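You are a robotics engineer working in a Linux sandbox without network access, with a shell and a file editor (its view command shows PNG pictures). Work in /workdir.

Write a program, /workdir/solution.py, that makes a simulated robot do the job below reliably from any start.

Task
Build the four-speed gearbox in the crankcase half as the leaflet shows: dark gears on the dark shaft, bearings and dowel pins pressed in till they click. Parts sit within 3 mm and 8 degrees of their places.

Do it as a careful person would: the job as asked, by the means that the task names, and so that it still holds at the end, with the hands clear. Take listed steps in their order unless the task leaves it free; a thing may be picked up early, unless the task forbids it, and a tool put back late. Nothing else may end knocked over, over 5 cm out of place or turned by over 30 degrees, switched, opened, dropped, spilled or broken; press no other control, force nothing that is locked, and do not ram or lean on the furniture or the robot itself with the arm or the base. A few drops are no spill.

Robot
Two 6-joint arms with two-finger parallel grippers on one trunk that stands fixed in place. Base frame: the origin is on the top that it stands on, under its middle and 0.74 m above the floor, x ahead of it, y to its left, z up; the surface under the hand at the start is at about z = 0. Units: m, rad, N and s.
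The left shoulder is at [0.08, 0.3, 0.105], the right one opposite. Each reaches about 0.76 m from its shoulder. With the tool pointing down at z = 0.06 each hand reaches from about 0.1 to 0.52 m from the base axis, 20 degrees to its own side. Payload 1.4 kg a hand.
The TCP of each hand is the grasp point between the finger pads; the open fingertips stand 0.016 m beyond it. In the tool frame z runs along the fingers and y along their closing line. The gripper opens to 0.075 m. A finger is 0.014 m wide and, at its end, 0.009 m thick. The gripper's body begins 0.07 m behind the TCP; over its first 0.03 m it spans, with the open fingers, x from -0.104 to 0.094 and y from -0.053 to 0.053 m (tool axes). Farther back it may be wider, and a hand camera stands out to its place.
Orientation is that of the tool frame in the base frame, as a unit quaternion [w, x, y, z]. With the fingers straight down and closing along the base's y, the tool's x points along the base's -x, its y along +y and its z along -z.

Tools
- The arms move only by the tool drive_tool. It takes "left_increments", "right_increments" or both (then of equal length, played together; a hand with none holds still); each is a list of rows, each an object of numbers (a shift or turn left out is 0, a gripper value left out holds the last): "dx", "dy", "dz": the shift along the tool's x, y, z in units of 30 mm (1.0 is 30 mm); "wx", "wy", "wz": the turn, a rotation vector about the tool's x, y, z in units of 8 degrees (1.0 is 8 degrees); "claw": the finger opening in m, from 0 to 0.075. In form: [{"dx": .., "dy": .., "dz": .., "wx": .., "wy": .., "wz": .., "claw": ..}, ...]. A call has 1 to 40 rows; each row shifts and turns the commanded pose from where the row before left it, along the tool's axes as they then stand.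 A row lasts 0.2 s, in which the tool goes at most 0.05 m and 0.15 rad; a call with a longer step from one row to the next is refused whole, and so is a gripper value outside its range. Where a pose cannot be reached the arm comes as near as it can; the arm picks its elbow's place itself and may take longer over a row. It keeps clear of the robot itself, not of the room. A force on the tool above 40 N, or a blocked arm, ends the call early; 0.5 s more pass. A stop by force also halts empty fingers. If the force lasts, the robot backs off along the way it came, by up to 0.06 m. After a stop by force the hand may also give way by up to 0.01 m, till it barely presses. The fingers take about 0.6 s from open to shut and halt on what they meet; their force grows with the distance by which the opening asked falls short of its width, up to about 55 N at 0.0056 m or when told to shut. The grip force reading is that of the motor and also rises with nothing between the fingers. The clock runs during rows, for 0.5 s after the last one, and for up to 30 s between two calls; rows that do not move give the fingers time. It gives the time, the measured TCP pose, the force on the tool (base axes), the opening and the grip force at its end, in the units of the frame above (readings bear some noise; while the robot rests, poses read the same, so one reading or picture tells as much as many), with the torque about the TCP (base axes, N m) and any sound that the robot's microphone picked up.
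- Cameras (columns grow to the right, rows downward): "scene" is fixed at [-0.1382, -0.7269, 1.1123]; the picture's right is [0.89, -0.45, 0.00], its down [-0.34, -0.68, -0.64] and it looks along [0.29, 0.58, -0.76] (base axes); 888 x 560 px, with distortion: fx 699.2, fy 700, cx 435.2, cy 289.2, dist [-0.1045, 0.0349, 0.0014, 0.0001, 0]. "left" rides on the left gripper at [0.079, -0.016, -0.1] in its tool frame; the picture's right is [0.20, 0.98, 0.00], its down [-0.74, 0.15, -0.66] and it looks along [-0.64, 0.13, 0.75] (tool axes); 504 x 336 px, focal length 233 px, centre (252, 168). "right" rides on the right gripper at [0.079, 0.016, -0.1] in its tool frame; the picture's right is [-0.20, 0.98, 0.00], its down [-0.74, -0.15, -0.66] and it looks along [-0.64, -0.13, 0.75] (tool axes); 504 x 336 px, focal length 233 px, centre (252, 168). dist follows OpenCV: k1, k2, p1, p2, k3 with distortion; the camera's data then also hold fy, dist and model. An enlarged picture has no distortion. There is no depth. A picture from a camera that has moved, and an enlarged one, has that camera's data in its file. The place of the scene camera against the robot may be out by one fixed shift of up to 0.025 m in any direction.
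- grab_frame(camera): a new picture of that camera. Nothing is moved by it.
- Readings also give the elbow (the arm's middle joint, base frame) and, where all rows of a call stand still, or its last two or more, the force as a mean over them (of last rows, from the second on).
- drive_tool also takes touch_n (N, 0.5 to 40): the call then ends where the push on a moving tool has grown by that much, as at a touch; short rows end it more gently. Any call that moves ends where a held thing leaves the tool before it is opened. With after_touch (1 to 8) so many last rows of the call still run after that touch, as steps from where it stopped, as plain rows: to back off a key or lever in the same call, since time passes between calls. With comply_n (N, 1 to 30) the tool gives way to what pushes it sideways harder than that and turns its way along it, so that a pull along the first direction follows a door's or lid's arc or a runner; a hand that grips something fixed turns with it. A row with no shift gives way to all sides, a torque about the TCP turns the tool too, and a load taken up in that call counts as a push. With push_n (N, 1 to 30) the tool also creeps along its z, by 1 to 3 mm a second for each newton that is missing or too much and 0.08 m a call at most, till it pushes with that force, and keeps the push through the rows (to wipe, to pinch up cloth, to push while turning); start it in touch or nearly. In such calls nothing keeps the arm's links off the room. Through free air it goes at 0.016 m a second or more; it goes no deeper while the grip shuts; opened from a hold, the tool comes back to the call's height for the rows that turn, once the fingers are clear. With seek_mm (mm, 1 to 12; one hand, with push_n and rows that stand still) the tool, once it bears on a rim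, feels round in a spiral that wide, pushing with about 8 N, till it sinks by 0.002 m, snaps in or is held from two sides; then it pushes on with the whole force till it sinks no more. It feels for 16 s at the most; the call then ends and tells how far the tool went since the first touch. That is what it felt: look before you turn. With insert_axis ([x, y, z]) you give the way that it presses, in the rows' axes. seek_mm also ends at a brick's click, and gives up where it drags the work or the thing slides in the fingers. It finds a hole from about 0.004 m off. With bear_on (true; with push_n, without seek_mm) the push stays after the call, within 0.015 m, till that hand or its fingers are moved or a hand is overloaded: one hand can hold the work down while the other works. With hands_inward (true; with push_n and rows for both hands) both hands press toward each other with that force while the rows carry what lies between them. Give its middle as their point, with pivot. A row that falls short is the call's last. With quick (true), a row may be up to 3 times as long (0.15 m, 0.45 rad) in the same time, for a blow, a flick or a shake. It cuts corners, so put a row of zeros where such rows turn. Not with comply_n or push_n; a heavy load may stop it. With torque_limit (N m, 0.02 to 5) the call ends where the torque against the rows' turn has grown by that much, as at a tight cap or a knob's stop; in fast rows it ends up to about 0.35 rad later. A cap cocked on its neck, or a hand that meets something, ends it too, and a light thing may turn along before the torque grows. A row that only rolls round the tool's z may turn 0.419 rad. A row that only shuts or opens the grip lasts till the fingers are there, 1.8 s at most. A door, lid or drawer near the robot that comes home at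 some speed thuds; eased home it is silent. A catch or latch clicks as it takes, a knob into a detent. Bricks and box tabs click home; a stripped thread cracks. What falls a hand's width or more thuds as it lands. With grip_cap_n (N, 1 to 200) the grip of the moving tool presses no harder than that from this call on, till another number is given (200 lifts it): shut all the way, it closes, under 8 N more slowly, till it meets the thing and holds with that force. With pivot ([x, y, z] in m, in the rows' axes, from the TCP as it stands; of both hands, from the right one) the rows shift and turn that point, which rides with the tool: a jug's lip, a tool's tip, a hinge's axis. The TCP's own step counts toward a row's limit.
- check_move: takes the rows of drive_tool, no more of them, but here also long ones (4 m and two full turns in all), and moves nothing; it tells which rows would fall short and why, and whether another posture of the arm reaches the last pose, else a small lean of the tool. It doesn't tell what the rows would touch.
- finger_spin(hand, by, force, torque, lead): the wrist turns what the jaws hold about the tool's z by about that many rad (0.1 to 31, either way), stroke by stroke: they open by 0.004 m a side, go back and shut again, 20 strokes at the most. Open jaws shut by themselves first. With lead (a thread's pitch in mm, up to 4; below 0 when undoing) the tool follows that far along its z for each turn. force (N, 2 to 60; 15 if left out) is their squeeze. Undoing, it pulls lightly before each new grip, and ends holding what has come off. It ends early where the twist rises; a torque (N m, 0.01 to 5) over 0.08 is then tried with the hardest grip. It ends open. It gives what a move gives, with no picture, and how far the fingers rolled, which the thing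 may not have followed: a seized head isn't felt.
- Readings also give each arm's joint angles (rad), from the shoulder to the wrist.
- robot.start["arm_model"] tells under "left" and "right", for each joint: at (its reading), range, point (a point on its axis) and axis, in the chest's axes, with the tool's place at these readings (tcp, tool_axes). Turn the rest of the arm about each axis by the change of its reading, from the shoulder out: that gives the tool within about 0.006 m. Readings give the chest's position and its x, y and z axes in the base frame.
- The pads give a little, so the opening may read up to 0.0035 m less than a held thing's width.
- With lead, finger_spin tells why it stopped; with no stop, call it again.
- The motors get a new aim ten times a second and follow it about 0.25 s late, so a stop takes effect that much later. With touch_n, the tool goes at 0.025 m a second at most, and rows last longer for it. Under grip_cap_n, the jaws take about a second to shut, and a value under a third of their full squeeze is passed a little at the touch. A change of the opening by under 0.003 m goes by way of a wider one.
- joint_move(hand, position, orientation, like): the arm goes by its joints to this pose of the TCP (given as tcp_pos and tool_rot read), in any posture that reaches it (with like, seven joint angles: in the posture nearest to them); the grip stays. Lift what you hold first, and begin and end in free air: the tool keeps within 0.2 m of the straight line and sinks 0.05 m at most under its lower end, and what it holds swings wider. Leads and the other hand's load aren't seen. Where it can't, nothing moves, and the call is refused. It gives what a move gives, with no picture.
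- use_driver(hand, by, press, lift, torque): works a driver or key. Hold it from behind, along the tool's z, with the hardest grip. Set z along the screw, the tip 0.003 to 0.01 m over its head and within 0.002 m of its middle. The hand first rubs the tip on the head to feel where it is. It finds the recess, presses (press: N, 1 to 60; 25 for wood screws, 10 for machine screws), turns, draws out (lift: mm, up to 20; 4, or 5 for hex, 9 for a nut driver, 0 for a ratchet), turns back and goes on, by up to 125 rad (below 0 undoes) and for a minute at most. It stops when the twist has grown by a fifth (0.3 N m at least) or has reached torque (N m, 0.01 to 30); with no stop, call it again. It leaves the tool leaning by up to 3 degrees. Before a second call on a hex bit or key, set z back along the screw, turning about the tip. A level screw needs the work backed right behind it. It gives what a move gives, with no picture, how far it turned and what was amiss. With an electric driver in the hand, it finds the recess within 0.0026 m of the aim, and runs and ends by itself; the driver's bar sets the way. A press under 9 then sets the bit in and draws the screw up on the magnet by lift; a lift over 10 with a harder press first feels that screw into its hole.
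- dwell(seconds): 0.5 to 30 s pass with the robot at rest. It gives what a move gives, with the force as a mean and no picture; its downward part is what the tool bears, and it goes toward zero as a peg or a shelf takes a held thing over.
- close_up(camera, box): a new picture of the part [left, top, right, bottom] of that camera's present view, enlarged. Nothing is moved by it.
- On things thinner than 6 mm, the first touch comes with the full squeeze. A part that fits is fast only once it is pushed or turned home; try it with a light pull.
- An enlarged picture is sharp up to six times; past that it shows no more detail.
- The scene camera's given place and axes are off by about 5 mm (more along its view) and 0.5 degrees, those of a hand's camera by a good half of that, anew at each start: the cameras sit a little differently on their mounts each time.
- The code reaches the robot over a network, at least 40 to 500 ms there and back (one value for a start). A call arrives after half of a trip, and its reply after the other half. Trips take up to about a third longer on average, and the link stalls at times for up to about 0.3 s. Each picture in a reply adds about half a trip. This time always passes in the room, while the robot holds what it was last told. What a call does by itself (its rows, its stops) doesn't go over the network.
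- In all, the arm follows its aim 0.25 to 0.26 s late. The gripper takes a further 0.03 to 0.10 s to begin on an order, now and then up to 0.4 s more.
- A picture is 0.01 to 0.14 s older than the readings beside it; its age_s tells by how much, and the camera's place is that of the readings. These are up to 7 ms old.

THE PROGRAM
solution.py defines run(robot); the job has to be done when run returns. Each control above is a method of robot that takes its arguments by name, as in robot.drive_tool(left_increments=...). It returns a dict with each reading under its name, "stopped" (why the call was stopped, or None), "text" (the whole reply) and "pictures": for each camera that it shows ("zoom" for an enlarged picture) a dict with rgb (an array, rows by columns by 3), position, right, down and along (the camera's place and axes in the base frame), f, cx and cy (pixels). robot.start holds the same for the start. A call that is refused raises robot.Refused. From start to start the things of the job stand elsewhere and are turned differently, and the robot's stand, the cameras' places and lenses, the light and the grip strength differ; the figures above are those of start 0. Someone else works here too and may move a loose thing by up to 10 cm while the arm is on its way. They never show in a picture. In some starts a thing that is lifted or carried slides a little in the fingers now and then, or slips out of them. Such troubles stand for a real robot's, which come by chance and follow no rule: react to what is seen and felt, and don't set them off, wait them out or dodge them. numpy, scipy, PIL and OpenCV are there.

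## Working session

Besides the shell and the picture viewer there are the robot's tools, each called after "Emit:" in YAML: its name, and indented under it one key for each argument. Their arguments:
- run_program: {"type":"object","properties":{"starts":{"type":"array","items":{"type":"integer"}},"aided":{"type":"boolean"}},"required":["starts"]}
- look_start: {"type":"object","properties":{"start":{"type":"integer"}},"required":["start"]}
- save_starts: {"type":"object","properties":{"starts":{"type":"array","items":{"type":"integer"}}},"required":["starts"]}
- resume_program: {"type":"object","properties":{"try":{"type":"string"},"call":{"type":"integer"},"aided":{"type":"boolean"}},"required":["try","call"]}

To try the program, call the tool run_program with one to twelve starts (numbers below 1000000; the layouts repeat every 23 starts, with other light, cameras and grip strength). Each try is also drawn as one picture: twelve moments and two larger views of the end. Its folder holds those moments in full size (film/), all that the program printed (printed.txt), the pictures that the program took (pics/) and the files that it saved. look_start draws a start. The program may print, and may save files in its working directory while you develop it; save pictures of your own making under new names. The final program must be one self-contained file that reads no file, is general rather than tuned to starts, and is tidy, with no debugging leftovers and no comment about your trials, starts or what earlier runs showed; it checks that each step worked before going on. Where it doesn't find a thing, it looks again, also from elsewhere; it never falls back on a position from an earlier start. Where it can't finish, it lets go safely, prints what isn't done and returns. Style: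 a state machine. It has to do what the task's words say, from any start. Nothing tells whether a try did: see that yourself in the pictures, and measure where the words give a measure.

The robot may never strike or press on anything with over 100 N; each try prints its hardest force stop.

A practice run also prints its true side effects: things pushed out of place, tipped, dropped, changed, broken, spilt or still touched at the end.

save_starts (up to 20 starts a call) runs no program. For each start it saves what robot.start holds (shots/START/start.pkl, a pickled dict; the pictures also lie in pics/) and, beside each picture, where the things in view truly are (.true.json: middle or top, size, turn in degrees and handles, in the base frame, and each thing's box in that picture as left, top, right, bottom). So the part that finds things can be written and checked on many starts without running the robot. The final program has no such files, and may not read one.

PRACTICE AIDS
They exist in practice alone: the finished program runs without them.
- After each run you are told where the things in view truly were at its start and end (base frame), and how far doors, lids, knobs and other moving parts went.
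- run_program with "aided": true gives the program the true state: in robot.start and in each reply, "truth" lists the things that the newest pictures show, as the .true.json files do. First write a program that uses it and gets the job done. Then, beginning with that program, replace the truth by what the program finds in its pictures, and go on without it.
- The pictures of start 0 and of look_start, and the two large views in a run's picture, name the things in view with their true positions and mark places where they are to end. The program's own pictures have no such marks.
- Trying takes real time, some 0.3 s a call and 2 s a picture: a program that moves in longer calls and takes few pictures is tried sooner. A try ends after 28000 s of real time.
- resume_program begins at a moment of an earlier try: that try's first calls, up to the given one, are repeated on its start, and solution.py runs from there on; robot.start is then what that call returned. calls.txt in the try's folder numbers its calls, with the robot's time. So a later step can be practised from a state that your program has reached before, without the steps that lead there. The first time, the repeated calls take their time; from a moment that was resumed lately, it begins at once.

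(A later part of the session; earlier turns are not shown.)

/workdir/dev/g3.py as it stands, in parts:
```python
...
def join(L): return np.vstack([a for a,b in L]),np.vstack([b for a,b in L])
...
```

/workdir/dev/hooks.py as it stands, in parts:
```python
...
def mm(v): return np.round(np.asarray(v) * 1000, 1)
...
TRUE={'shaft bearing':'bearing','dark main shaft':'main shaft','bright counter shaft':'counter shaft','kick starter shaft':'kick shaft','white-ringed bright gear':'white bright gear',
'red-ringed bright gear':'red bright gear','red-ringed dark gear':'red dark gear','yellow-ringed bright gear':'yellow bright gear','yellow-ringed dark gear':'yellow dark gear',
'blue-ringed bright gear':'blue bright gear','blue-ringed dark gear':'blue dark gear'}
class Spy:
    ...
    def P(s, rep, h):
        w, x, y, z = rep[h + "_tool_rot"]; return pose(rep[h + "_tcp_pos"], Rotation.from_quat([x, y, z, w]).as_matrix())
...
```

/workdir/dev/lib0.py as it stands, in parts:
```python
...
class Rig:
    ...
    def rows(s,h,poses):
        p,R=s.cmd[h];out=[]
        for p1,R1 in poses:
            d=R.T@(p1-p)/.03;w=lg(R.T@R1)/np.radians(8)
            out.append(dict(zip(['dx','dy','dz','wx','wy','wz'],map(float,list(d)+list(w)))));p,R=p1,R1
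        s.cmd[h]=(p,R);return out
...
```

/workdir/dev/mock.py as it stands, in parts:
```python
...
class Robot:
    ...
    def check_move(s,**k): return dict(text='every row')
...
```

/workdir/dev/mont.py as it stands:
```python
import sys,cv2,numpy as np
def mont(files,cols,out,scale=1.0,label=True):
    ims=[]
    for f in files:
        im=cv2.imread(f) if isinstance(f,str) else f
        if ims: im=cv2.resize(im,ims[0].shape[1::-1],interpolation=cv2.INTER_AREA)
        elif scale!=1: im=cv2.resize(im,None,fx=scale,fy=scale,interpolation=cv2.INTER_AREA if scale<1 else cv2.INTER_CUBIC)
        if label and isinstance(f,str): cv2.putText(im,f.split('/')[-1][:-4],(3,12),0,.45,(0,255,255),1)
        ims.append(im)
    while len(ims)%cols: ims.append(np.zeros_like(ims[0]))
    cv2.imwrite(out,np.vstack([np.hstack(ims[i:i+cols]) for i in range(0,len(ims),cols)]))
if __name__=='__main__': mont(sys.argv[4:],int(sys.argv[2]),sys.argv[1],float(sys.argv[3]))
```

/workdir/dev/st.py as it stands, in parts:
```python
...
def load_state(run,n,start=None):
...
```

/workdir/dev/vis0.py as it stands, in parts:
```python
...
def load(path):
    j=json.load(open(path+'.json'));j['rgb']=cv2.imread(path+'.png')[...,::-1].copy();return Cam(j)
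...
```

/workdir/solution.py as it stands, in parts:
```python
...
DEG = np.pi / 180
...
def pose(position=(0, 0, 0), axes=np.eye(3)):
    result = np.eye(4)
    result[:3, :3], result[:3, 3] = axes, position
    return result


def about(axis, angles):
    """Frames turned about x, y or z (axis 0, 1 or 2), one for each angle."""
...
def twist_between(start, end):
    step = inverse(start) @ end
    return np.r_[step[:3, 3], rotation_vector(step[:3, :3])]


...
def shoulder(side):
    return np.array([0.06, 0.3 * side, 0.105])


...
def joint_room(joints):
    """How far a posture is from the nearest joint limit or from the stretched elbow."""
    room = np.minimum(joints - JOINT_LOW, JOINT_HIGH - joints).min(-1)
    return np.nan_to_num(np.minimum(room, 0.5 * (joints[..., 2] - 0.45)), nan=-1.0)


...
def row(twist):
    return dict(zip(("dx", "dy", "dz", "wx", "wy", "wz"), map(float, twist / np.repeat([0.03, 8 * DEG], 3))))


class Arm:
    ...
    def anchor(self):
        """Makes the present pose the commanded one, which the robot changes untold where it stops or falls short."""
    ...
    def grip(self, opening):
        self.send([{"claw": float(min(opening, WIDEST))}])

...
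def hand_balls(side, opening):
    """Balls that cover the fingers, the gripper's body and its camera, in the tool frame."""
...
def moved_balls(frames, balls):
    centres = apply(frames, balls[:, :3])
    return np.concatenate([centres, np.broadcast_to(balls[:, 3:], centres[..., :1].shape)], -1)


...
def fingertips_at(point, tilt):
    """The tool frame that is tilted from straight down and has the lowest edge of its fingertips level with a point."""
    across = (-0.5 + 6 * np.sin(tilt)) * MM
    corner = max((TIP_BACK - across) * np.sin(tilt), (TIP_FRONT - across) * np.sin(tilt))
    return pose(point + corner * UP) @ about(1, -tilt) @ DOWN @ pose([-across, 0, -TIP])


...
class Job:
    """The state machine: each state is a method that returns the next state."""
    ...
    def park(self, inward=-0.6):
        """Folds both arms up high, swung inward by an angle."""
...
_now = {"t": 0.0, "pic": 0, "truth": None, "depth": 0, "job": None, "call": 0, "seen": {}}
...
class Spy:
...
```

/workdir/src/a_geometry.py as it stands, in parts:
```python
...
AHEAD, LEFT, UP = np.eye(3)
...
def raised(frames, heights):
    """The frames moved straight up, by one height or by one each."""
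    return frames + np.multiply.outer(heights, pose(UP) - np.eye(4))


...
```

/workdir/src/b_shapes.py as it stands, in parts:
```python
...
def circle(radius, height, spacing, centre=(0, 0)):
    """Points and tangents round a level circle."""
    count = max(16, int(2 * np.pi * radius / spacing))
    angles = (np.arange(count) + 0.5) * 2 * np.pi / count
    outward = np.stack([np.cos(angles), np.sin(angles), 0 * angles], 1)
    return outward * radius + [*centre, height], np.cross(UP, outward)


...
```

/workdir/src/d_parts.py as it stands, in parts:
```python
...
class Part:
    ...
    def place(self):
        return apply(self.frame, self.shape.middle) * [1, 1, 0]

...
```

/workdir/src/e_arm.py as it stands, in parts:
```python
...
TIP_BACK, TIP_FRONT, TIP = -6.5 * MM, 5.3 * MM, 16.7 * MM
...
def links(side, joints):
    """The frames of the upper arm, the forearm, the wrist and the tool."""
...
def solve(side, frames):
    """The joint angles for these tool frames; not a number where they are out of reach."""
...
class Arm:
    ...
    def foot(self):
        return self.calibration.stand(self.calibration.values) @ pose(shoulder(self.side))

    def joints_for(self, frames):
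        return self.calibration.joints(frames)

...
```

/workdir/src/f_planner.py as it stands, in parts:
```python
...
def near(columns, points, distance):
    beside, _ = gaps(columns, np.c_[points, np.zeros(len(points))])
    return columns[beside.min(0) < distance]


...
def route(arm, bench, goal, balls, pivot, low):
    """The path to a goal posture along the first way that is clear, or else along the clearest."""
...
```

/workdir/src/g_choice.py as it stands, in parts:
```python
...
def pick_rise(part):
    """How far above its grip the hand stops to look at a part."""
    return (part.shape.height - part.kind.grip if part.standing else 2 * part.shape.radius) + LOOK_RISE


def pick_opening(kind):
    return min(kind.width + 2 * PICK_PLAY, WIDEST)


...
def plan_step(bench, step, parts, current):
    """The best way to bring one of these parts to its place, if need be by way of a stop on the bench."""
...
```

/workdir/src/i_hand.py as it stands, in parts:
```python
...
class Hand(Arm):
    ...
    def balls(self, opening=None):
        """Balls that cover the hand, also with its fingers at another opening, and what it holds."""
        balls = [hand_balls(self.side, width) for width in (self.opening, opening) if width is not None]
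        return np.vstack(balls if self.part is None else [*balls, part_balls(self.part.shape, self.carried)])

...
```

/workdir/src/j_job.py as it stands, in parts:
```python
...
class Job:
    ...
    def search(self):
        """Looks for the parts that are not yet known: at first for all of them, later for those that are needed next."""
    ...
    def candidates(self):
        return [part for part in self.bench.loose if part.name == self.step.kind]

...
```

```bash
cd /workdir/dev; cat common.py; sed -n '372,403p' ../runs/015_start9/calls.txt; cat > w1.py <<'E'
from st import *
run=sys.argv[1];n=int(sys.argv[2]);call=int(sys.argv[3]);job=load_state(run,n)
rec=pickle.load(open(f'/workdir/runs/{run}/rec.pkl','rb'))
for h in job.hands:
    r=[r for r in rec if r[0]<=call and r[1]==h.name][-1];h.joints=solve(h.side,r[3]);h.opening=0.04
plan=plan_step(job.bench,job.step,job.candidates(),None);h=plan.hand
print(h.name,plan.cost,np.degrees(h.joints).round(1),mm(h.foot[:3,3]))
goal=h.joints_for(raised(plan.pick,pick_rise(plan.part)))
path=route(h,job.bench,goal,h.balls(pick_opening(plan.part.kind)),TIP*UP,False)
for q in path: print(np.degrees(q).round(1),mm(links(h.side,q)[-1][:3,3]))
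print('pick',np.degrees(h.joints_for(plan.pick)).round(1))
E
python3 w1.py 015_start9 6 374
```

```text
import sys,pickle,json,glob,time
sys.path.insert(0,'/workdir/dev')
for _f in sorted(glob.glob('/workdir/src/*.py')): exec(compile(open(_f).read(),_f,'exec'))
np.set_printoptions(precision=2,suppress=True,linewidth=170)
from mont import mont
def loadp(path):
    j=json.load(open(path+'.json'));j['rgb']=cv2.imread(path+'.png')[...,::-1].copy();return j
def loadv(path): return View(loadp(path))
def draw(v,F,P,up=1,col=(255,0,255),im=None):
    if im is None: im=cv2.resize(np.clip(v.rgb[...,::-1],0,255).astype(np.uint8),None,fx=up,fy=up,interpolation=cv2.INTER_CUBIC)
    for u in (v.project(apply(F,P))+.5)*up-.5:
        if abs(u).max()<5000: cv2.circle(im,(int(u[0]*8),int(u[1]*8)),6,col,-1,cv2.LINE_AA,3)
    return im
TRUE={'shaft bearing':'bearing','dark main shaft':'main shaft','bright counter shaft':'counter shaft','kick starter shaft':'kick shaft','white-ringed bright gear':'white bright gear',
'red-ringed bright gear':'red bright gear','red-ringed dark gear':'red dark gear','yellow-ringed bright gear':'yellow bright gear','yellow-ringed dark gear':'yellow dark gear',
'blue-ringed bright gear':'blue bright gear','blue-ringed dark gear':'blue dark gear','spacer ring':'spacer ring','bronze bush':'bronze bush','shift drum':'shift drum','dowel pin':'dowel pin'}
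372 952.5 s close_up
373 953.1 s close_up
374 968.8 s drive_tool
375 969.6 s joint_move
376 971.5 s drive_tool
377 972.3 s drive_tool
378 973.2 s drive_tool
379 974.1 s drive_tool
380 974.9 s joint_move
381 986.2 s joint_move
382 988.0 s drive_tool
383 988.8 s drive_tool
384 989.7 s drive_tool
385 990.5 s drive_tool
386 991.3 s joint_move
387 1001.8 s joint_move
388 1003.9 s drive_tool
389 1004.6 s drive_tool
390 1005.6 s drive_tool
391 1006.4 s drive_tool
392 1007.2 s joint_move
393 1015.7 s joint_move
394 1017.7 s drive_tool
395 1018.9 s drive_tool
396 1019.6 s drive_tool
397 1020.6 s drive_tool
398 1021.6 s drive_tool
399 1022.4 s joint_move
400 1030.1 s joint_move
401 1038.8 s drive_tool
402 1038.9 s close_up
403 1041.5 s drive_toolTraceback (most recent call last):
  File "/workdir/dev/w1.py", line 7, in <module>
    print(h.name,plan.cost,np.degrees(h.joints).round(1),mm(h.foot[:3,3]))
                                                         ^^
NameError: name 'mm' is not defined. Did you mean: 'MM'?
```

```bash
cd /workdir/dev; echo "def mm(v): return np.round(np.asarray(v)*1000,1)" >> common.py; python3 w1.py 015_start9 6 374; grep -n "^ 37[4-7]" ../runs/015_start9/log.txt | cut -c1-300
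```

```text
left 11.480412729011118 [-34.6 -17.   63.   85.3  90.1  -0.1] [ 72.5 302.5 105.4]
[-35.5 -17.4  64.4  85.5  89.6   0. ] [245.1 430.5 373.4]
[-37.8 -18.7  68.1  86.2  88.1   0.3] [236.5 429.5 358. ]
[-41.7 -20.9  74.3  87.3  85.6   0.8] [221.7 425.8 332.6]
[-45.6 -23.2  80.7  88.4  83.    1.3] [206.6 419.4 307.3]
[-49.5 -25.4  87.   89.5  80.5   1.8] [192.5 410.6 283.4]
[-53.3 -27.5  93.1  90.6  78.    2.3] [179.6 399.7 261.2]
[-57.  -29.6  99.1  91.7  75.6   2.8] [168.4 387.2 240.5]
[-60.5 -31.6 104.7  92.7  73.3   3.2] [159.4 373.9 222.3]
[-62.9 -32.9 108.6  93.4  71.8   3.5] [154.1 364.  210.2]
[-64.6 -33.9 111.3  93.8  70.7   3.8] [151.  357.  202.4]
[-65.8 -34.6 113.2  94.2  69.9   3.9] [149.  351.7 196.7]
[-66.8 -35.1 114.8  94.5  69.2   4. ] [147.5 347.3 192.2]
[-67.9 -35.8 116.6  94.8  68.5   4.2] [146.1 342.2 187.2]
[-68.4 -36.4 118.6  94.2  68.2   4.2] [145.5 339.8 180.9]
[-68.5 -37.5 122.3  91.6  68.2   4.2] [145.4 339.8 166.9]
[-68.2 -38.  124.7  89.9  68.3   4.4] [145.3 339.7 157.7]
[-65.6 -36.8 126.   88.4  70.2   7.1] [145.7 340.1 149.7]
[-62.2 -35.2 127.8  86.5  72.6  10.6] [146.3 340.3 138.8]
[-60.3 -34.3 128.7  85.4  73.9  12.5] [146.6 340.2 132.8]
[-58.9 -32.4 128.6  85.3  74.9  14. ] [147.1 340.6 130.5]
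[-56.2 -28.5 128.4  85.1  76.9  17. ] [148.  341.3 125.5]
[-52.4 -23.1 128.1  84.9  79.8  21.2] [149.3 342.  118.1]
[-49.4 -18.9 127.9  84.7  82.   24.5] [150.4 342.2 111.8]
[-47.9 -16.7 127.8  84.6  83.1  26.2] [151.  342.3 108.5]
[-47.4 -15.8 128.8  83.3  83.5  26.7] [151.2 342.4 102.3]
[-47.4 -15.2 131.6  79.8  83.5  26.7] [151.2 342.4  88.1]
[-47.4 -14.7 133.5  77.5  83.5  26.7] [151.  342.3  78.6]
[-47.4 -13.7 136.   73.9  83.5  26.7] [151.  342.4  64.7]
[-47.5 -12.9 137.8  71.3  83.5  26.7] [150.7 342.   54.9]
pick [-47.5  -9.  143.4  61.7  83.5  26.6]
308: 374  968.8   plan left  cost 11.5 tilt -16.0 spin 72.0 from [163.5 346. ] 
309: 374  968.8 APPROACH 
310: 376  971.5   EXC Interrupted('something holds the hand back') ['approach:2116', 'travel:1807', 'follow:2588', 'follow:955', 'check_free:966']
311: 376  971.5 RECOVER 
```

```bash
cd /workdir/dev; cat probe1.py | head -40; python3 - <<'E'
from st import *
for s in range(12):
    T=json.load(open(glob.glob(f'/workdir/shots/{s}/pics/*scene*.true.json')[0]))
    T=T if isinstance(T,list) else T.get('things',T)
    out=[]
    for t in T:
        c=t.get('centre') or t.get('middle')
        d=[np.hypot(c[0]-0.06,c[1]-y) for y in (0.3,-0.3)]
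        if t['name'] in TRUE and (min(d)<0.14 or min(d)>0.52): out.append((TRUE[t['name']],mm(c[:2]).tolist(),round(min(d)*1000)))
    print(s,len(T),out)
for s in range(12):
    job=load_state(f'015_start{s}',0)
    feet=[h.foot[:2,3] for h in load_state(f'015_start{s}',2).hands]
    print(s,mm(np.ravel(feet)),[(p.name,mm(p.place[:2]).round().tolist(),round(1000*min(np.linalg.norm(p.place[:2]-f) for f in feet))) for p in job.bench.loose if not 0.14<min(np.linalg.norm(p.place[:2]-f) for f in feet)<0.52])
E
```

```text
def run(robot):
    job = Job(Spy(robot)); 
    for arm in job.arms: arm.follow(paced(arm, [arm.joints, aloft(arm, arm.tool, 0.15, 1.0)]))
    job.park(-0.6)
    rng = np.random.default_rng(0); data = []; shown = 0
    def rows_to(arm, frames):
        rows = []; cur = arm.commanded
        for f in frames:
            t = twist_between(cur, f) / np.repeat([0.03, 8 * DEG], 3); cur = f
            rows.append(dict(zip(("dx", "dy", "dz", "wx", "wy", "wz"), map(float, t))))
        return rows
    holds = standing_holds(KINDS["bronze bush"])
    while len(data) < 420:
        arm = job.arms[len(data) % 2]; which = len(data) // 2 % 3
        c = [shoulder(arm.side), shoulder(-arm.side), np.zeros(3)][which] * [1, 1, 0]
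        a = rng.uniform(-1.3, 1.3); p = c + rng.uniform(0.09, 0.23) * np.array([np.cos(a), np.sin(a), 0]) + rng.choice([0, 0, 0.05]) * UP
        f = pose(p) @ about(2, rng.uniform(-np.pi, np.pi)) @ inverse(holds[rng.integers(len(holds))])
        q = solve(arm.side, f)
        if joint_room(q) < 0.03 or p[0] < 0.09: continue
        up = aloft(arm, f, 0.15, 1.0)
        qs = np.vstack([np.linspace(arm.joints, up, 5)[1:], np.linspace(up, q, 3)[1:]])
        r = robot.check_move(**{arm.name + "_increments": rows_to(arm, links(arm.side, qs)[-1])})
        data.append((arm.side, which, qs, {k: v for k, v in r.items() if k not in ("pictures", "truth")}))
    pickle.dump((data, [a.joints for a in job.arms]), open("probe.pkl", "wb"))
    arm = job.arms[0]
    for k in range(6):
        f = pose([0.3 + 0.03 * k, 0.3 - 0.02 * k, 0.13]) @ about(2, 0.2 * k) @ about(1, -0.2) @ DOWN
        if k % 2: f = raised(links(1, arm.joints)[-1], 0.0)
        x, y, z, w = Rotation.from_matrix(f[:3, :3]).as_quat()
        r = job.robot.joint_move(hand="left", position=f[:3, 3].tolist(), orientation=[w, x, y, z]); arm.note(r); arm.commanded = f
        L("joint_move", mm(arm.aim - arm.joints))
        for d in (-0.03, 0.03):
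            goal = raised(arm.tool, d); arm.line(goal); L("  line", mm(arm.joints - arm.joints_for(goal)), mm(arm.aim - arm.joints))
0 16 []
1 16 []
2 16 [('spacer ring', [535.0, -679.0], 608)]
3 16 [('shift drum', [532.0, -582.0], 550), ('kick shaft', [421.0, -714.0], 549)]
4 16 [('kick shaft', [581.0, -193.0], 532), ('bronze bush', [663.0, -238.0], 606)]
5 16 [('bearing', [172.0, -254.0], 121)]
6 16 []
7 16 [('blue bright gear', [573.0, -14.0], 587), ('spacer ring', [551.0, -636.0], 595)]
8 16 []
9 16 [('red dark gear', [147.0, 339.0], 95)]
10 16 [('red bright gear', [586.0, 92.0], 566), ('blue bright gear', [511.0, 5.0], 539), ('bronze bush', [614.0, -594.0], 627)]
11 16 [('shift drum', [446.0, -790.0], 624), ('spacer ring', [283.0, -821.0], 567)]
0 [  73.5  322.2   91.8 -282.8] [('dowel pin', [523.0, 50.0], 526)]
1 [  63.8  312.8   52.4 -290.2] [('bearing', [131.0, -179.0], 136)]
2 [  60.   300.    22.  -287.4] [('kick shaft', [371.0, -688.0], 531), ('spacer ring', [523.0, -664.0], 626), ('dowel pin', [540.0, -479.0], 552)]
3 [  60.   300.    78.4 -269.1] [('kick shaft', [435.0, -682.0], 546), ('shift drum', [546.0, -550.0], 546)]
4 [  54.5  292.2   46.2 -306.9] [('kick shaft', [571.0, -201.0], 535), ('bronze bush', [653.0, -246.0], 610)]
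5 [  60.6  300.    51.  -298.8] [('bearing', [163.0, -259.0], 119), ('blue dark gear', [104.0, 378.0], 89)]
6 [  60.   300.    69.6 -308.3] [('red dark gear', [510.0, 39.0], 521), ('dowel pin', [421.0, -727.0], 547)]
7 [  60.   300.    59.9 -306.4] [('blue bright gear', [582.0, -23.0], 594), ('spacer ring', [560.0, -646.0], 604)]
8 [  49.7  307.3   56.4 -291.5] []
9 [  72.5  303.3   68.3 -296.4] [('red dark gear', [164.0, 346.0], 101)]
10 [  60.   300.    64.1 -279.1] [('bearing', [158.0, -239.0], 103), ('red bright gear', [578.0, 111.0], 552), ('blue bright gear', [504.0, 24.0], 522), ('bronze bush', [606.0, -575.0], 618), ('dowel pin', [132.0, -328.0], 84)]
11 [  60.   300.    54.8 -285.8] [('spacer ring', [273.0, -808.0], 565), ('shift drum', [437.0, -778.0], 623)]
```

```bash
cd /workdir; f=$(ls runs/*/probe.pkl); echo $f; python3 - <<E
import pickle,collections,re
d,j=pickle.load(open("$f",'rb'))
c=collections.Counter(re.sub(r'[-0-9.]+','#',x[3]['text'])[:260] for x in d)
for k,v in c.most_common(12): print(v,k,'\n')
print([x[3] for x in d if 'short' in x[3]['text']][:3])
E
grep -h REACH runs/01[45]*/log.txt | cut -c1-400 | head
```

```text
runs/013_start2/probe.pkl
286 every row is in reach 

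29 right hand would fall short: row # (row #: the arm would meet the robot's body; short by # m and # rad; no clear posture reaches the last pose from here; it does with the tool turned by [#, #, #] rad about the base axes) 

28 left hand would fall short: row # (row #: the arm would meet the robot's body; short by # m and # rad; no clear posture reaches the last pose from here; it does with the tool turned by [#, #, #] rad about the base axes) 

7 left hand would fall short: row #, #, # (row #: the arm would meet the other arm; short by # m and # rad; no clear posture reaches the last pose from here) 

6 left hand would fall short: row #, # (row #: the arm would meet the robot's body; short by # m and # rad; no clear posture reaches the last pose from here; it does with the tool turned by [#, #, #] rad about the base axes) 

6 right hand would fall short: row #, # (row #: the arm would meet the robot's body; short by # m and # rad; no clear posture reaches the last pose from here; it does with the tool turned by [#, #, #] rad about the base axes) 

6 left hand would fall short: row #, #, #, #, # (row #: joint # at its end (# is at the shoulder); short by # m and # rad; no clear posture reaches the last pose from here) 

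5 right hand would fall short: row #, # (row #: the arm would meet the robot's body; short by # m and # rad; no clear posture reaches the last pose from here) 

4 left hand would fall short: row # (row #: the arm would meet the other arm; short by # m and # rad; no clear posture reaches the last pose from here; it does with the tool turned by [#, #, #] rad about the base axes) 

4 right hand would fall short: row # (row #: the arm would meet the other arm; short by # m and # rad; no clear posture reaches the last pose from here; it does with the tool turned by [#, #, #] rad about the base axes) 

4 right hand would fall short: row # (row #: the arm would meet the robot's body; short by # m and # rad; no clear posture reaches the last pose from here) 

4 right hand would fall short: row #, #, # (row #: the arm would meet the other arm; short by # m and # rad; no clear posture reaches the last pose from here; it does with the tool turned by [#, #, #] rad about the base axes) 

[{'stopped': None, 'text': "left hand would fall short: row 6 (row 6: the arm would meet the robot's body; short by 0.006 m and 0.0 rad; no clear posture reaches the last pose from here; it does with the tool turned by [0.035, 0.209, -0.157] rad about the base axes)", 'left hand would fall short': "row 6 (row 6: the arm would meet the robot's body; short by 0.006 m and 0.0 rad; no clear posture reaches the last pose from here; it does with the tool turned by [0.035, 0.209, -0.157] rad about the base axes)"}, {'stopped': None, 'text': 'left hand would fall short: row 6 (row 6: the arm would meet the other arm; short by 0.055 m and 0.052 rad; no clear posture reaches the last pose from here; it does with the tool turned by [-0.192, -0.07, 0.157] rad about the base axes)', 'left hand would fall short':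 'row 6 (row 6: the arm would meet the other arm; short by 0.055 m and 0.052 rad; no clear posture reaches the last pose from here; it does with the tool turned by [-0.192, -0.07, 0.157] rad about the base axes)'}, {'stopped': None, 'text': 'right hand would fall short: row 6 (row 6: the arm would meet the other arm; short by 0.016 m and 0.0 rad; no clear posture reaches the last pose from here; it does with the tool turned by [-0.087, 0.192, 0.157] rad about the base axes)', 'right hand would fall short': 'row 6 (row 6: the arm would meet the other arm; short by 0.016 m and 0.0 rad; no clear posture reaches the last pose from here; it does with the tool turned by [-0.087, 0.192, 0.157] rad about the base axes)'}]
  68  239.3   REACH left hand would fall short: row 1 (row 1: the arm would meet the robot's body; short by 0.007 m and 0.0 rad; no clear posture reaches the last pose from here; it does with the tool turned by [-0.07, 0.244, -0.07] rad about the base axes)
```

```bash
cd /workdir; cat dev/build.py; cp -r src src_015; cat > dev/probe2.py <<'E'

def run(robot):
    job = Job(Spy(robot)); _now["job"] = job; arm = job.hands[0]
    job.park(-0.6)
    rng = np.random.default_rng(1); data = []
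    for opening in (0.055, 0.024):
        arm.grip(opening); arm.anchor(); n0 = len(data)
        while len(data) < n0 + 600:
            a = rng.uniform(-1.4, 1.4); r = rng.uniform(0.072, 0.125); out = np.array([np.cos(a), np.sin(a), 0])
            tilt = rng.uniform(-60, 15) * DEG; spin = rng.uniform(-np.pi, np.pi); z = rng.choice([0.003, 0.013, 0.04, 0.04, 0.08])
            p = shoulder(1) * [1, 1, 0] + r * out + z * UP
            f = pose(p) @ about(2, a + spin) @ fingertips_at(np.zeros(3), tilt)
            q = solve(1, f)
            if joint_room(q) < 0.02: continue
            B = moved_balls(f, hand_balls(1, opening))
            if (B[:, 2] - B[:, 3]).min() < 0.001: continue
            if (np.hypot(B[:, 0] - 0.06, B[:, 1] - 0.3) - B[:, 3])[B[:, 2] < 0.15].min() < 0.045: continue
            way = links(1, np.array([q[0], 0.2, 1.5, 1.3, np.pi / 2, 0]))[-1]
            frames = [way, pose(0.05 * out) @ f, f]; rows = []; cur = arm.commanded
            for g in frames: rows.append(row(twist_between(cur, g))); cur = g
            data.append((opening, a, r, tilt, spin, z, q, robot.check_move(left_increments=rows)["text"]))
    pickle.dump(data, open("probe.pkl", "wb"))
E
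python3 dev/build.py dev/probe2.py; tail -5 solution.py
```

```text
import glob,sys
src='\n\n\n'.join(open(f).read().rstrip('\n') for f in sorted(glob.glob('/workdir/src/*.py')))+'\n'
if len(sys.argv)>1 and sys.argv[1]=='final': open('/workdir/solution.py','w').write(src);sys.exit()
opts=dict(VERBOSE=0,STOP_AFTER=0,DROP={});extra=''
for a in sys.argv[1:]:
    if '=' in a: k,v=a.split('=',1);opts[k]=eval(v)
    else: extra+=open(a).read()
open('/workdir/solution.py','w').write(src+''.join(f'{k}={v!r}\n' for k,v in opts.items())+open('/workdir/dev/hooks.py').read()+extra)
            way = links(1, np.array([q[0], 0.2, 1.5, 1.3, np.pi / 2, 0]))[-1]
            frames = [way, pose(0.05 * out) @ f, f]; rows = []; cur = arm.commanded
            for g in frames: rows.append(row(twist_between(cur, g))); cur = g
            data.append((opening, a, r, tilt, spin, z, q, robot.check_move(left_increments=rows)["text"]))
    pickle.dump(data, open("probe.pkl", "wb"))
```

Emit:
run_program:
  starts: [0]
  aided: true

```text
start 0: the program ran to its end; ended at 367 s after 1206 calls; force stops 0; side effects: none; picture: runs/016_start0/film.png
truly, at the start (base frame, m): dark main shaft middle [0.454, -0.117, 0.054], turned -103.0 degrees; bright counter shaft middle [0.442, -0.17, 0.054], turned -103.0 degrees; shift drum middle [0.491, 0.189, 0.041], turned 25.0 degrees; kick starter shaft middle [0.128, -0.043, 0.055], turned -97.0 degrees; white-ringed bright gear middle [0.428, 0.307, 0.008], turned 132.0 degrees; red-ringed bright gear middle [0.2, 0.047, 0.008], turned -175.0 degrees; red-ringed dark gear middle [0.488, 0.405, 0.008], turned -76.0 degrees; yellow-ringed bright gear middle [0.221, 0.172, 0.008], turned -97.0 degrees; yellow-ringed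 dark gear middle [0.314, 0.418, 0.008], turned 12.0 degrees; blue-ringed bright gear middle [0.218, 0.43, 0.008], turned -145.0 degrees; blue-ringed dark gear middle [0.232, 0.308, 0.008], turned -35.0 degrees; spacer ring middle [0.245, -0.255, 0.005], turned 31.0 degrees; bronze bush middle [0.127, -0.142, 0.007], turned 177.0 degrees; spacer ring middle [0.175, -0.056, 0.005], turned 90.0 degrees; bronze bush middle [0.198, -0.154, 0.007], turned -169.0 degrees; shaft bearing middle [0.252, -0.108, 0.005], turned -18.0 degrees
truly, at the end (base frame, m): shift drum middle [0.491, 0.189, 0.041], turned 25.0 degrees; white-ringed bright gear middle [0.428, 0.307, 0.008], turned 132.0 degrees; red-ringed dark gear middle [0.488, 0.405, 0.008], turned -76.0 degrees; yellow-ringed bright gear middle [0.221, 0.172, 0.008], turned -97.0 degrees; yellow-ringed dark gear middle [0.314, 0.418, 0.008], turned 12.0 degrees; blue-ringed bright gear middle [0.218, 0.43, 0.008], turned -145.0 degrees; blue-ringed dark gear middle [0.232, 0.308, 0.008], turned -35.0 degrees; spacer ring middle [0.245, -0.255, 0.005], turned 31.0 degrees; spacer ring middle [0.175, -0.056, 0.005], turned 90.0 degrees; bronze bush middle [0.198, -0.154, 0.007], turned -169.0 degrees; shaft bearing middle [0.252, -0.108, 0.005], turned -18.0 degrees; shaft bearing middle [0.276, -0.034, 0.005], turned 122.0 degrees; dowel pin middle [0.567, -0.254, 0.011], turned 79.0 degrees; cush bush middle [0.26, 0.61, 0.012], turned -90.0 degrees; cush bush middle [0.33, 0.61, 0.012], turned -90.0 degrees; axle collar middle [0.42, 0.58, 0.01], turned -90.0 degrees
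```

```bash
cd /workdir/dev; cat > w2.py <<'E'
from st import *
import re,collections
D=pickle.load(open('/workdir/runs/016_start0/probe.pkl','rb'))
c=collections.Counter(re.sub(r'[-0-9.]+ (m|rad)|\[.*\]','#',d[-1])[:150] for d in D)
for k,v in c.most_common(8): print(v,k)
X=np.array([(d[0],d[1],d[2],d[3],d[4],d[5],*d[6],'short' not in d[-1]) for d in D])
q6=np.degrees(X[:,11]);tilt=np.degrees(X[:,3]);r=X[:,2]*1000;ok=X[:,12]>0
for lo,hi in ((72,82),(82,90),(90,100),(100,110),(110,125)):
    print('r',lo,hi)
    for t in range(-60,15,10):
        m=(r>=lo)&(r<hi)&(tilt>=t)&(tilt<t+10)
        if m.any(): print('   tilt',t,' '.join(f'{ok[m&(abs(q6)>=a)&(abs(q6)<a+20)].sum():2d}/{(m&(abs(q6)>=a)&(abs(q6)<a+20)).sum():2d}' for a in range(0,120,20)))
E
python3 w2.py
```

```text
454 every row is in reach
249 left hand would fall short: row 3 (row 3: the arm would meet the robot's body; short by # and #; no clear posture reaches the last pose from here; it 
228 left hand would fall short: row 3 (row 3: the arm would meet the robot's body; short by # and #; no clear posture reaches the last pose from here)
105 left hand would fall short: row 1, 2, 3 (row 1: joint 4 at its end (1 is at the shoulder); short by # and #; no clear posture reaches the last pose fr
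54 left hand would fall short: row 1, 3 (row 1: joint 4 at its end (1 is at the shoulder); short by # and #; no clear posture reaches the last pose from 
27 left hand would fall short: row 1 (row 1: joint 4 at its end (1 is at the shoulder); short by # and #; another posture of the arm reaches the last pos
23 left hand would fall short: row 2, 3 (row 2: the arm would meet the robot's body; short by # and #; no clear posture reaches the last pose from here)
15 left hand would fall short: row 2 (row 2: joint 4 at its end (1 is at the shoulder); short by # and #; another posture of the arm reaches the last pos
r 72 82
   tilt -60  0/ 9  0/ 0  0/ 0  0/ 0  0/ 0  0/ 0
   tilt -50  7/20  0/ 0  0/ 0  0/ 0  0/ 0  0/ 0
   tilt -40  5/21  0/ 5  0/ 0  0/ 0  0/ 0  0/ 0
   tilt -30  3/30  0/ 5  0/ 0  0/ 0  0/ 0  0/ 0
   tilt -20  1/18  0/10  0/ 1  0/ 0  0/ 0  0/ 0
   tilt -10  0/10  0/ 8  0/ 1  0/ 0  0/ 0  0/ 0
   tilt 0  0/ 4  0/ 6  0/ 0  0/ 0  0/ 0  0/ 0
   tilt 10  0/ 1  0/ 1  0/ 0  0/ 0  0/ 0  0/ 0
r 82 90
   tilt -60  4/11  0/ 0  0/ 0  0/ 0  0/ 0  0/ 0
   tilt -50  5/13  0/ 6  0/ 0  0/ 0  0/ 0  0/ 0
   tilt -40 12/19  1/ 7  0/ 0  0/ 0  0/ 0  0/ 0
   tilt -30  5/21  2/15  0/ 0  0/ 0  0/ 0  0/ 0
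   tilt -20  1/13  0/ 8  0/ 1  0/ 0  0/ 0  0/ 0
   tilt -10  3/ 9  1/10  0/ 2  0/ 0  0/ 0  0/ 0
   tilt 0  0/ 4  0/ 5  0/ 1  0/ 1  0/ 0  0/ 0
   tilt 10  1/ 2  0/ 0  0/ 0  0/ 0  0/ 0  0/ 0
r 90 100
   tilt -60  4/12  0/ 0  0/ 0  0/ 0  0/ 0  0/ 0
   tilt -50 10/18  6/ 7  0/ 0  0/ 0  0/ 0  0/ 0
   tilt -40  9/18  8/27  0/ 0  0/ 0  0/ 0  0/ 0
   tilt -30  8/18  2/14  1/ 1  0/ 0  0/ 0  0/ 0
   tilt -20  3/14  2/10  0/ 1  0/ 0  0/ 0  0/ 0
   tilt -10  2/ 5  2/12  1/ 8  0/ 2  0/ 0  0/ 0
   tilt 0  2/ 6  1/ 4  0/ 4  0/ 2  0/ 1  0/ 0
   tilt 10  0/ 4  1/ 2  0/ 0  0/ 1  0/ 2  0/ 0
r 100 110
   tilt -60  2/ 7  2/ 5  0/ 0  0/ 0  0/ 0  0/ 0
   tilt -50 12/20  2/ 6  0/ 0  0/ 0  0/ 0  0/ 0
   tilt -40 11/19 10/23  0/ 1  0/ 0  0/ 0  0/ 0
   tilt -30 15/24  9/14  0/ 7  0/ 0  0/ 0  0/ 0
   tilt -20  7/13  9/13  4/10  0/ 1  0/ 0  0/ 0
   tilt -10  1/ 7  5/ 7  1/ 7  0/ 5  0/ 0  0/ 0
   tilt 0  1/ 5  2/ 7  4/11  0/11  0/ 8  0/ 0
   tilt 10  1/ 1  4/ 6  1/ 4  0/ 4  2/ 4  0/ 0
r 110 125
   tilt -60  5/10  5/12  0/ 0  0/ 0  0/ 0  0/ 0
   tilt -50 16/26  6/16  0/ 0  0/ 0  0/ 0  0/ 0
   tilt -40 20/26 15/30  1/ 8  0/ 0  0/ 0  0/ 0
   tilt -30 21/25 27/33  7/20  0/ 4  0/ 0  0/ 0
   tilt -20 17/28 14/27  5/15  0/12  0/ 0  0/ 0
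   tilt -10 10/13 11/13  8/13  5/11  3/11  0/ 0
   tilt 0  5/12 10/15  9/17  3/16  4/15  2/ 5
   tilt 10  0/ 3  1/ 4  2/ 4  2/ 5  2/ 6  0/ 4
```

```bash
cd /workdir/dev; cat > w3.py <<'E'
from st import *
import re
D=pickle.load(open('/workdir/runs/016_start0/probe.pkl','rb'))
S=[]
for op,a,r,tilt,spin,z,q,t in D:
    m=re.search(r'short: row ([\d, ]+) \(row (\d): (.*?); short by ([\d.]+)',t)
    if m is None or '3' not in m.group(1): S.append((op,a,r,tilt,z,q,0.0))
    elif m.group(2)=='3' and 'body' in m.group(3): S.append((op,a,r,tilt,z,q,max(float(m.group(4)),1e-4)))
print(len(S))
def seg(P,a,b):
    t=np.clip((P[:,:3]-a)@(b-a)/((b-a)@(b-a)),0,1);return np.linalg.norm(P[:,:3]-a-t[:,None]*(b-a),axis=1)-P[:,3]
F=[]
for op,a,r,tilt,z,q,s in S:
    L=links(1,q);B=moved_balls(L[-1],hand_balls(1,op));loc=hand_balls(1,op)
    g=[loc[:,2]>-0.06,(loc[:,2]<=-0.06)&(loc[:,0]<0.01),loc[:,0]>0.07]
    b0=np.array([.06,.3,0]);d=[seg(B,b0,b0+[0,0,.06]),seg(B,b0+[0,0,.06],b0+[0,0,.12]),seg(B,L[0][:3,3],L[1][:3,3])]
    F.append([dd[gg].min()*1000 for dd in d for gg in g])
F=np.array(F);s=np.array([x[-1] for x in S])*1000;ok=s==0
names=[a+'-'+b for a in('base','sh','upper') for b in('fing','body','cam')]
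for n,f in zip(names,F.T): print(n,'ok min',np.percentile(f[ok],[0,1,5]).round(),'bad',np.percentile(f[~ok],[5,50,95]).round())
th=F[ok].min(0)
un=~ok&(F>=th).all(1);print('unexplained',un.sum(),'of',(~ok).sum())
for i in np.nonzero(un)[0][:40]: print(F[i].round(),s[i],'op',S[i][0],'az',round(np.degrees(S[i][1])),'r',round(S[i][2]*1000),'tilt',round(np.degrees(S[i][3])),'z',S[i][4],np.degrees(S[i][5]).round())
pickle.dump((S,F),open('/tmp/near.pkl','wb'))
E
python3 w3.py
```

```text
986
base-fing ok min [49. 54. 65.] bad [52. 70. 96.]
base-body ok min [62. 67. 77.] bad [ 58.  89. 128.]
base-cam ok min [ 81.  89. 104.] bad [ 93. 136. 183.]
sh-fing ok min [52. 60. 66.] bad [ 51.  68. 100.]
sh-body ok min [49. 56. 62.] bad [ 48.  66. 115.]
sh-cam ok min [46. 52. 67.] bad [ 49.  98. 155.]
upper-fing ok min [46. 50. 53.] bad [36. 57. 96.]
upper-body ok min [35. 41. 45.] bad [32. 52. 97.]
upper-cam ok min [38. 39. 43.] bad [ 24.  68. 145.]
unexplained 214 of 477
[ 78.  87. 137.  68.  63. 107.  49.  46. 102.] 25.0 op 0.055 az 67 r 116 tilt 6 z 0.04 [-76. -34. 143.  67.  95.  49.]
[ 68. 131. 168.  63.  96. 114.  48.  75.  50.] 3.0 op 0.055 az 36 r 91 tilt -26 z 0.08 [ -9.  -8. 129.  85.  99. -19.]
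[ 72.  74. 175.  69.  65. 157.  54.  47. 147.] 5.0 op 0.055 az 12 r 123 tilt -2 z 0.013 [-36. -33. 150.  63.  88.  82.]
[ 71.  83. 168.  66.  66. 131.  50.  48. 103.] 4.0 op 0.055 az 1 r 114 tilt -38 z 0.04 [-57.  -4. 142.  72.  66.  34.]
[ 78.  90. 165.  68.  65. 139.  49.  49. 133.] 5.0 op 0.055 az -12 r 121 tilt 4 z 0.04 [ 27. -35. 144.  71.  86. -86.]
[ 78. 116. 195.  65.  71. 165.  49.  65. 158.] 5.0 op 0.055 az -38 r 110 tilt 12 z 0.08 [ 35. -37. 135.  83. 102.  92.]
[ 56.  72. 135.  58.  67. 101.  54.  50.  78.] 41.0 op 0.055 az -66 r 92 tilt -35 z 0.013 [ 18.   2. 143.  67.  73.  25.]
[ 71.  82. 151.  62.  59. 110.  46.  45.  93.] 5.0 op 0.055 az 12 r 114 tilt -22 z 0.04 [ 35. -21. 144.  71. 107. -49.]
[ 95. 100. 106.  87.  80.  70.  68.  63.  66.] 8.0 op 0.055 az 58 r 121 tilt 10 z 0.04 [-61. -35. 143.  63.  95.  29.]
[82. 92. 97. 75. 70. 50. 57. 54. 41.] 17.0 op 0.055 az -6 r 108 tilt 5 z 0.04 [ 14. -33. 143.  66.  88. -31.]
[ 77.  86. 160.  67.  63. 139.  47.  46. 129.] 8.0 op 0.055 az -49 r 120 tilt 13 z 0.04 [ 48. -36. 143.  69. 102.  74.]
[ 82. 103. 171.  82.  88. 135.  66.  68. 103.] 19.0 op 0.055 az 57 r 118 tilt -32 z 0.04 [-97.  -1. 136.  73.  72.  31.]
[101. 115. 103. 109. 112.  68.  99.  94.  49.] 6.0 op 0.055 az 21 r 125 tilt -15 z 0.003 [ -5.  -4. 138.  60.  96. -21.]
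[ 75.  78. 153.  72.  70. 126.  59.  53. 116.] 32.0 op 0.055 az 57 r 119 tilt -18 z 0.013 [-94. -15. 146.  62.  76.  46.]
[ 95. 119. 119.  96. 102.  70.  83.  84.  44.] 4.0 op 0.055 az -13 r 116 tilt -10 z 0.04 [ 26. -14. 135.  69.  94. -20.]
[ 67.  84. 165.  66.  72. 128.  53.  53.  87.] 46.0 op 0.055 az 62 r 107 tilt -49 z 0.04 [-120.   10.  139.   74.   65.   24.]
[ 50. 102. 141.  52.  85.  95.  55.  67.  54.] 41.0 op 0.055 az 47 r 75 tilt -31 z 0.04 [-74.  -2. 136.  76.  82.  13.]
[ 62.  63. 138.  60.  57. 128.  49.  39. 117.] 12.0 op 0.055 az 10 r 111 tilt 11 z 0.003 [ -5. -36. 152.  64.  79. -90.]
[50. 64. 94. 57. 59. 58. 53. 44. 52.] 21.0 op 0.055 az -66 r 76 tilt -12 z 0.003 [ 42. -20. 149.  63.  85.  22.]
[ 71.  70. 138.  70.  66. 117.  61.  50. 111.] 32.0 op 0.055 az 65 r 121 tilt -6 z 0.003 [-37. -29. 151.  60.  96. -69.]
[ 64.  67. 133.  61.  57. 113.  47.  39. 107.] 10.0 op 0.055 az -5 r 111 tilt 3 z 0.013 [ 22. -35. 150.  64.  88. -73.]
[ 50.  76. 101.  64.  72.  63.  63.  57.  48.] 38.0 op 0.055 az 37 r 75 tilt -22 z 0.003 [-63.  -8. 145.  64.  83.  17.]
[ 79.  91. 183.  68.  65. 162.  49.  50. 152.] 4.0 op 0.055 az 11 r 120 tilt 8 z 0.04 [-19. -35. 143.  72.  98.  89.]
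[ 50.  73. 104.  58.  65.  63.  52.  47.  50.] 19.0 op 0.055 az 26 r 75 tilt -16 z 0.013 [-50. -16. 146.  66.  84.  19.]
[ 58.  88. 138.  67.  85. 106.  69.  68.  73.] 49.0 op 0.055 az -79 r 92 tilt -39 z 0.013 [ 38.  10. 138.  69.  75.  19.]
[ 71.  76. 131.  70.  68. 103.  54.  48.  95.] 25.0 op 0.055 az 52 r 108 tilt -10 z 0.013 [-78. -20. 145.  62.  84.  39.]
[ 90. 133. 148.  91. 119. 106.  89. 100.  65.] 23.0 op 0.055 az 75 r 107 tilt -25 z 0.04 [-88.   0. 130.  74.  85.  12.]
[ 61. 109. 144.  63.  93.  99.  63.  74.  60.] 8.0 op 0.055 az -60 r 85 tilt -29 z 0.04 [ 36.  -2. 134.  75.  82.  14.]
[ 57.  65. 123.  59.  61.  92.  53.  45.  81.] 5.0 op 0.055 az 11 r 93 tilt -22 z 0.003 [-50. -10. 147.  62.  78.  31.]
[ 79.  78. 128.  78.  74. 111.  66.  57. 102.] 4.0 op 0.055 az -66 r 123 tilt 1 z 0.003 [ 52. -25. 148.  56.  90.  48.]
[ 82. 111. 132.  83.  93.  85.  71.  75.  54.] 14.0 op 0.055 az 75 r 111 tilt -18 z 0.04 [-52. -10. 135.  71.  98. -25.]
[ 72.  84. 150.  62.  59. 111.  46.  45.  98.] 7.0 op 0.055 az 11 r 113 tilt -16 z 0.04 [ 30. -25. 144.  71. 103. -53.]
[ 88.  97. 153.  91.  96. 128.  84.  81. 102.] 29.0 op 0.055 az 71 r 123 tilt -35 z 0.003 [-111.    9.  138.   64.   71.   30.]
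[ 78. 116. 128.  80.  99.  79.  75.  81.  46.] 37.0 op 0.055 az 79 r 90 tilt -18 z 0.04 [-89. -10. 136.  73.  87.   9.]
[ 63.  66. 157.  59.  56. 135.  48.  39. 129.] 27.0 op 0.055 az -54 r 111 tilt -7 z 0.013 [ 22. -32. 151.  64.  83.  65.]
[ 78. 114. 172.  65.  70. 132.  50.  63. 124.] 4.0 op 0.055 az 65 r 110 tilt 4 z 0.08 [-50. -36. 135.  80.  86. -71.]
[ 75.  74. 108.  74.  70.  87.  63.  52.  80.] 9.0 op 0.055 az 37 r 112 tilt 0 z 0.003 [-51. -26. 149.  57.  90.  38.]
[ 76. 102. 124.  77.  82.  75.  62.  64.  49.] 24.0 op 0.055 az 78 r 104 tilt -14 z 0.04 [-56. -16. 138.  71.  96. -26.]
[79. 84. 89. 80. 77. 52. 67. 58. 46.] 36.0 op 0.055 az 62 r 96 tilt -3 z 0.013 [-72. -26. 147.  61.  89.  19.]
[ 72.  74. 157.  69.  65. 143.  54.  47. 131.] 18.0 op 0.055 az -56 r 120 tilt 8 z 0.013 [ 47. -34. 149.  63.  98.  76.]
```

```bash
cd /workdir/dev; cat > w4.py <<'E'
from st import *
S,F=pickle.load(open('/tmp/near.pkl','rb'))
im=np.full((700,1500,3),255,np.uint8)
for k,(t0,t1) in enumerate([(-60,-42),(-42,-26),(-26,15)]):
    ox=k*500+60
    for R in (50,75,100,125): cv2.circle(im,(ox,350),int(R*2.6),(200,200,200),1)
    cv2.putText(im,f'tilt {t0}..{t1}',(ox+200,20),0,.6,(0,0,0),1)
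    for op,a,r,tilt,z,q,s in S:
        if t0<=np.degrees(tilt)<t1 and abs(q[5])<0.35:
            p=(int(ox+r*2600*np.cos(a)),int(350-r*2600*np.sin(a)))
            col=(0,160,0) if s==0 else (0,0,255)
            if z<0.02: cv2.circle(im,p,4,col,-1)
            else: cv2.circle(im,p,4,col,1)
            if s: cv2.putText(im,f'{s*1000:.0f}',(p[0]+5,p[1]+4),0,.35,(0,0,0),1)
cv2.imwrite('a.png',im)
E
python3 w4.py
```

```text
(no output)
```

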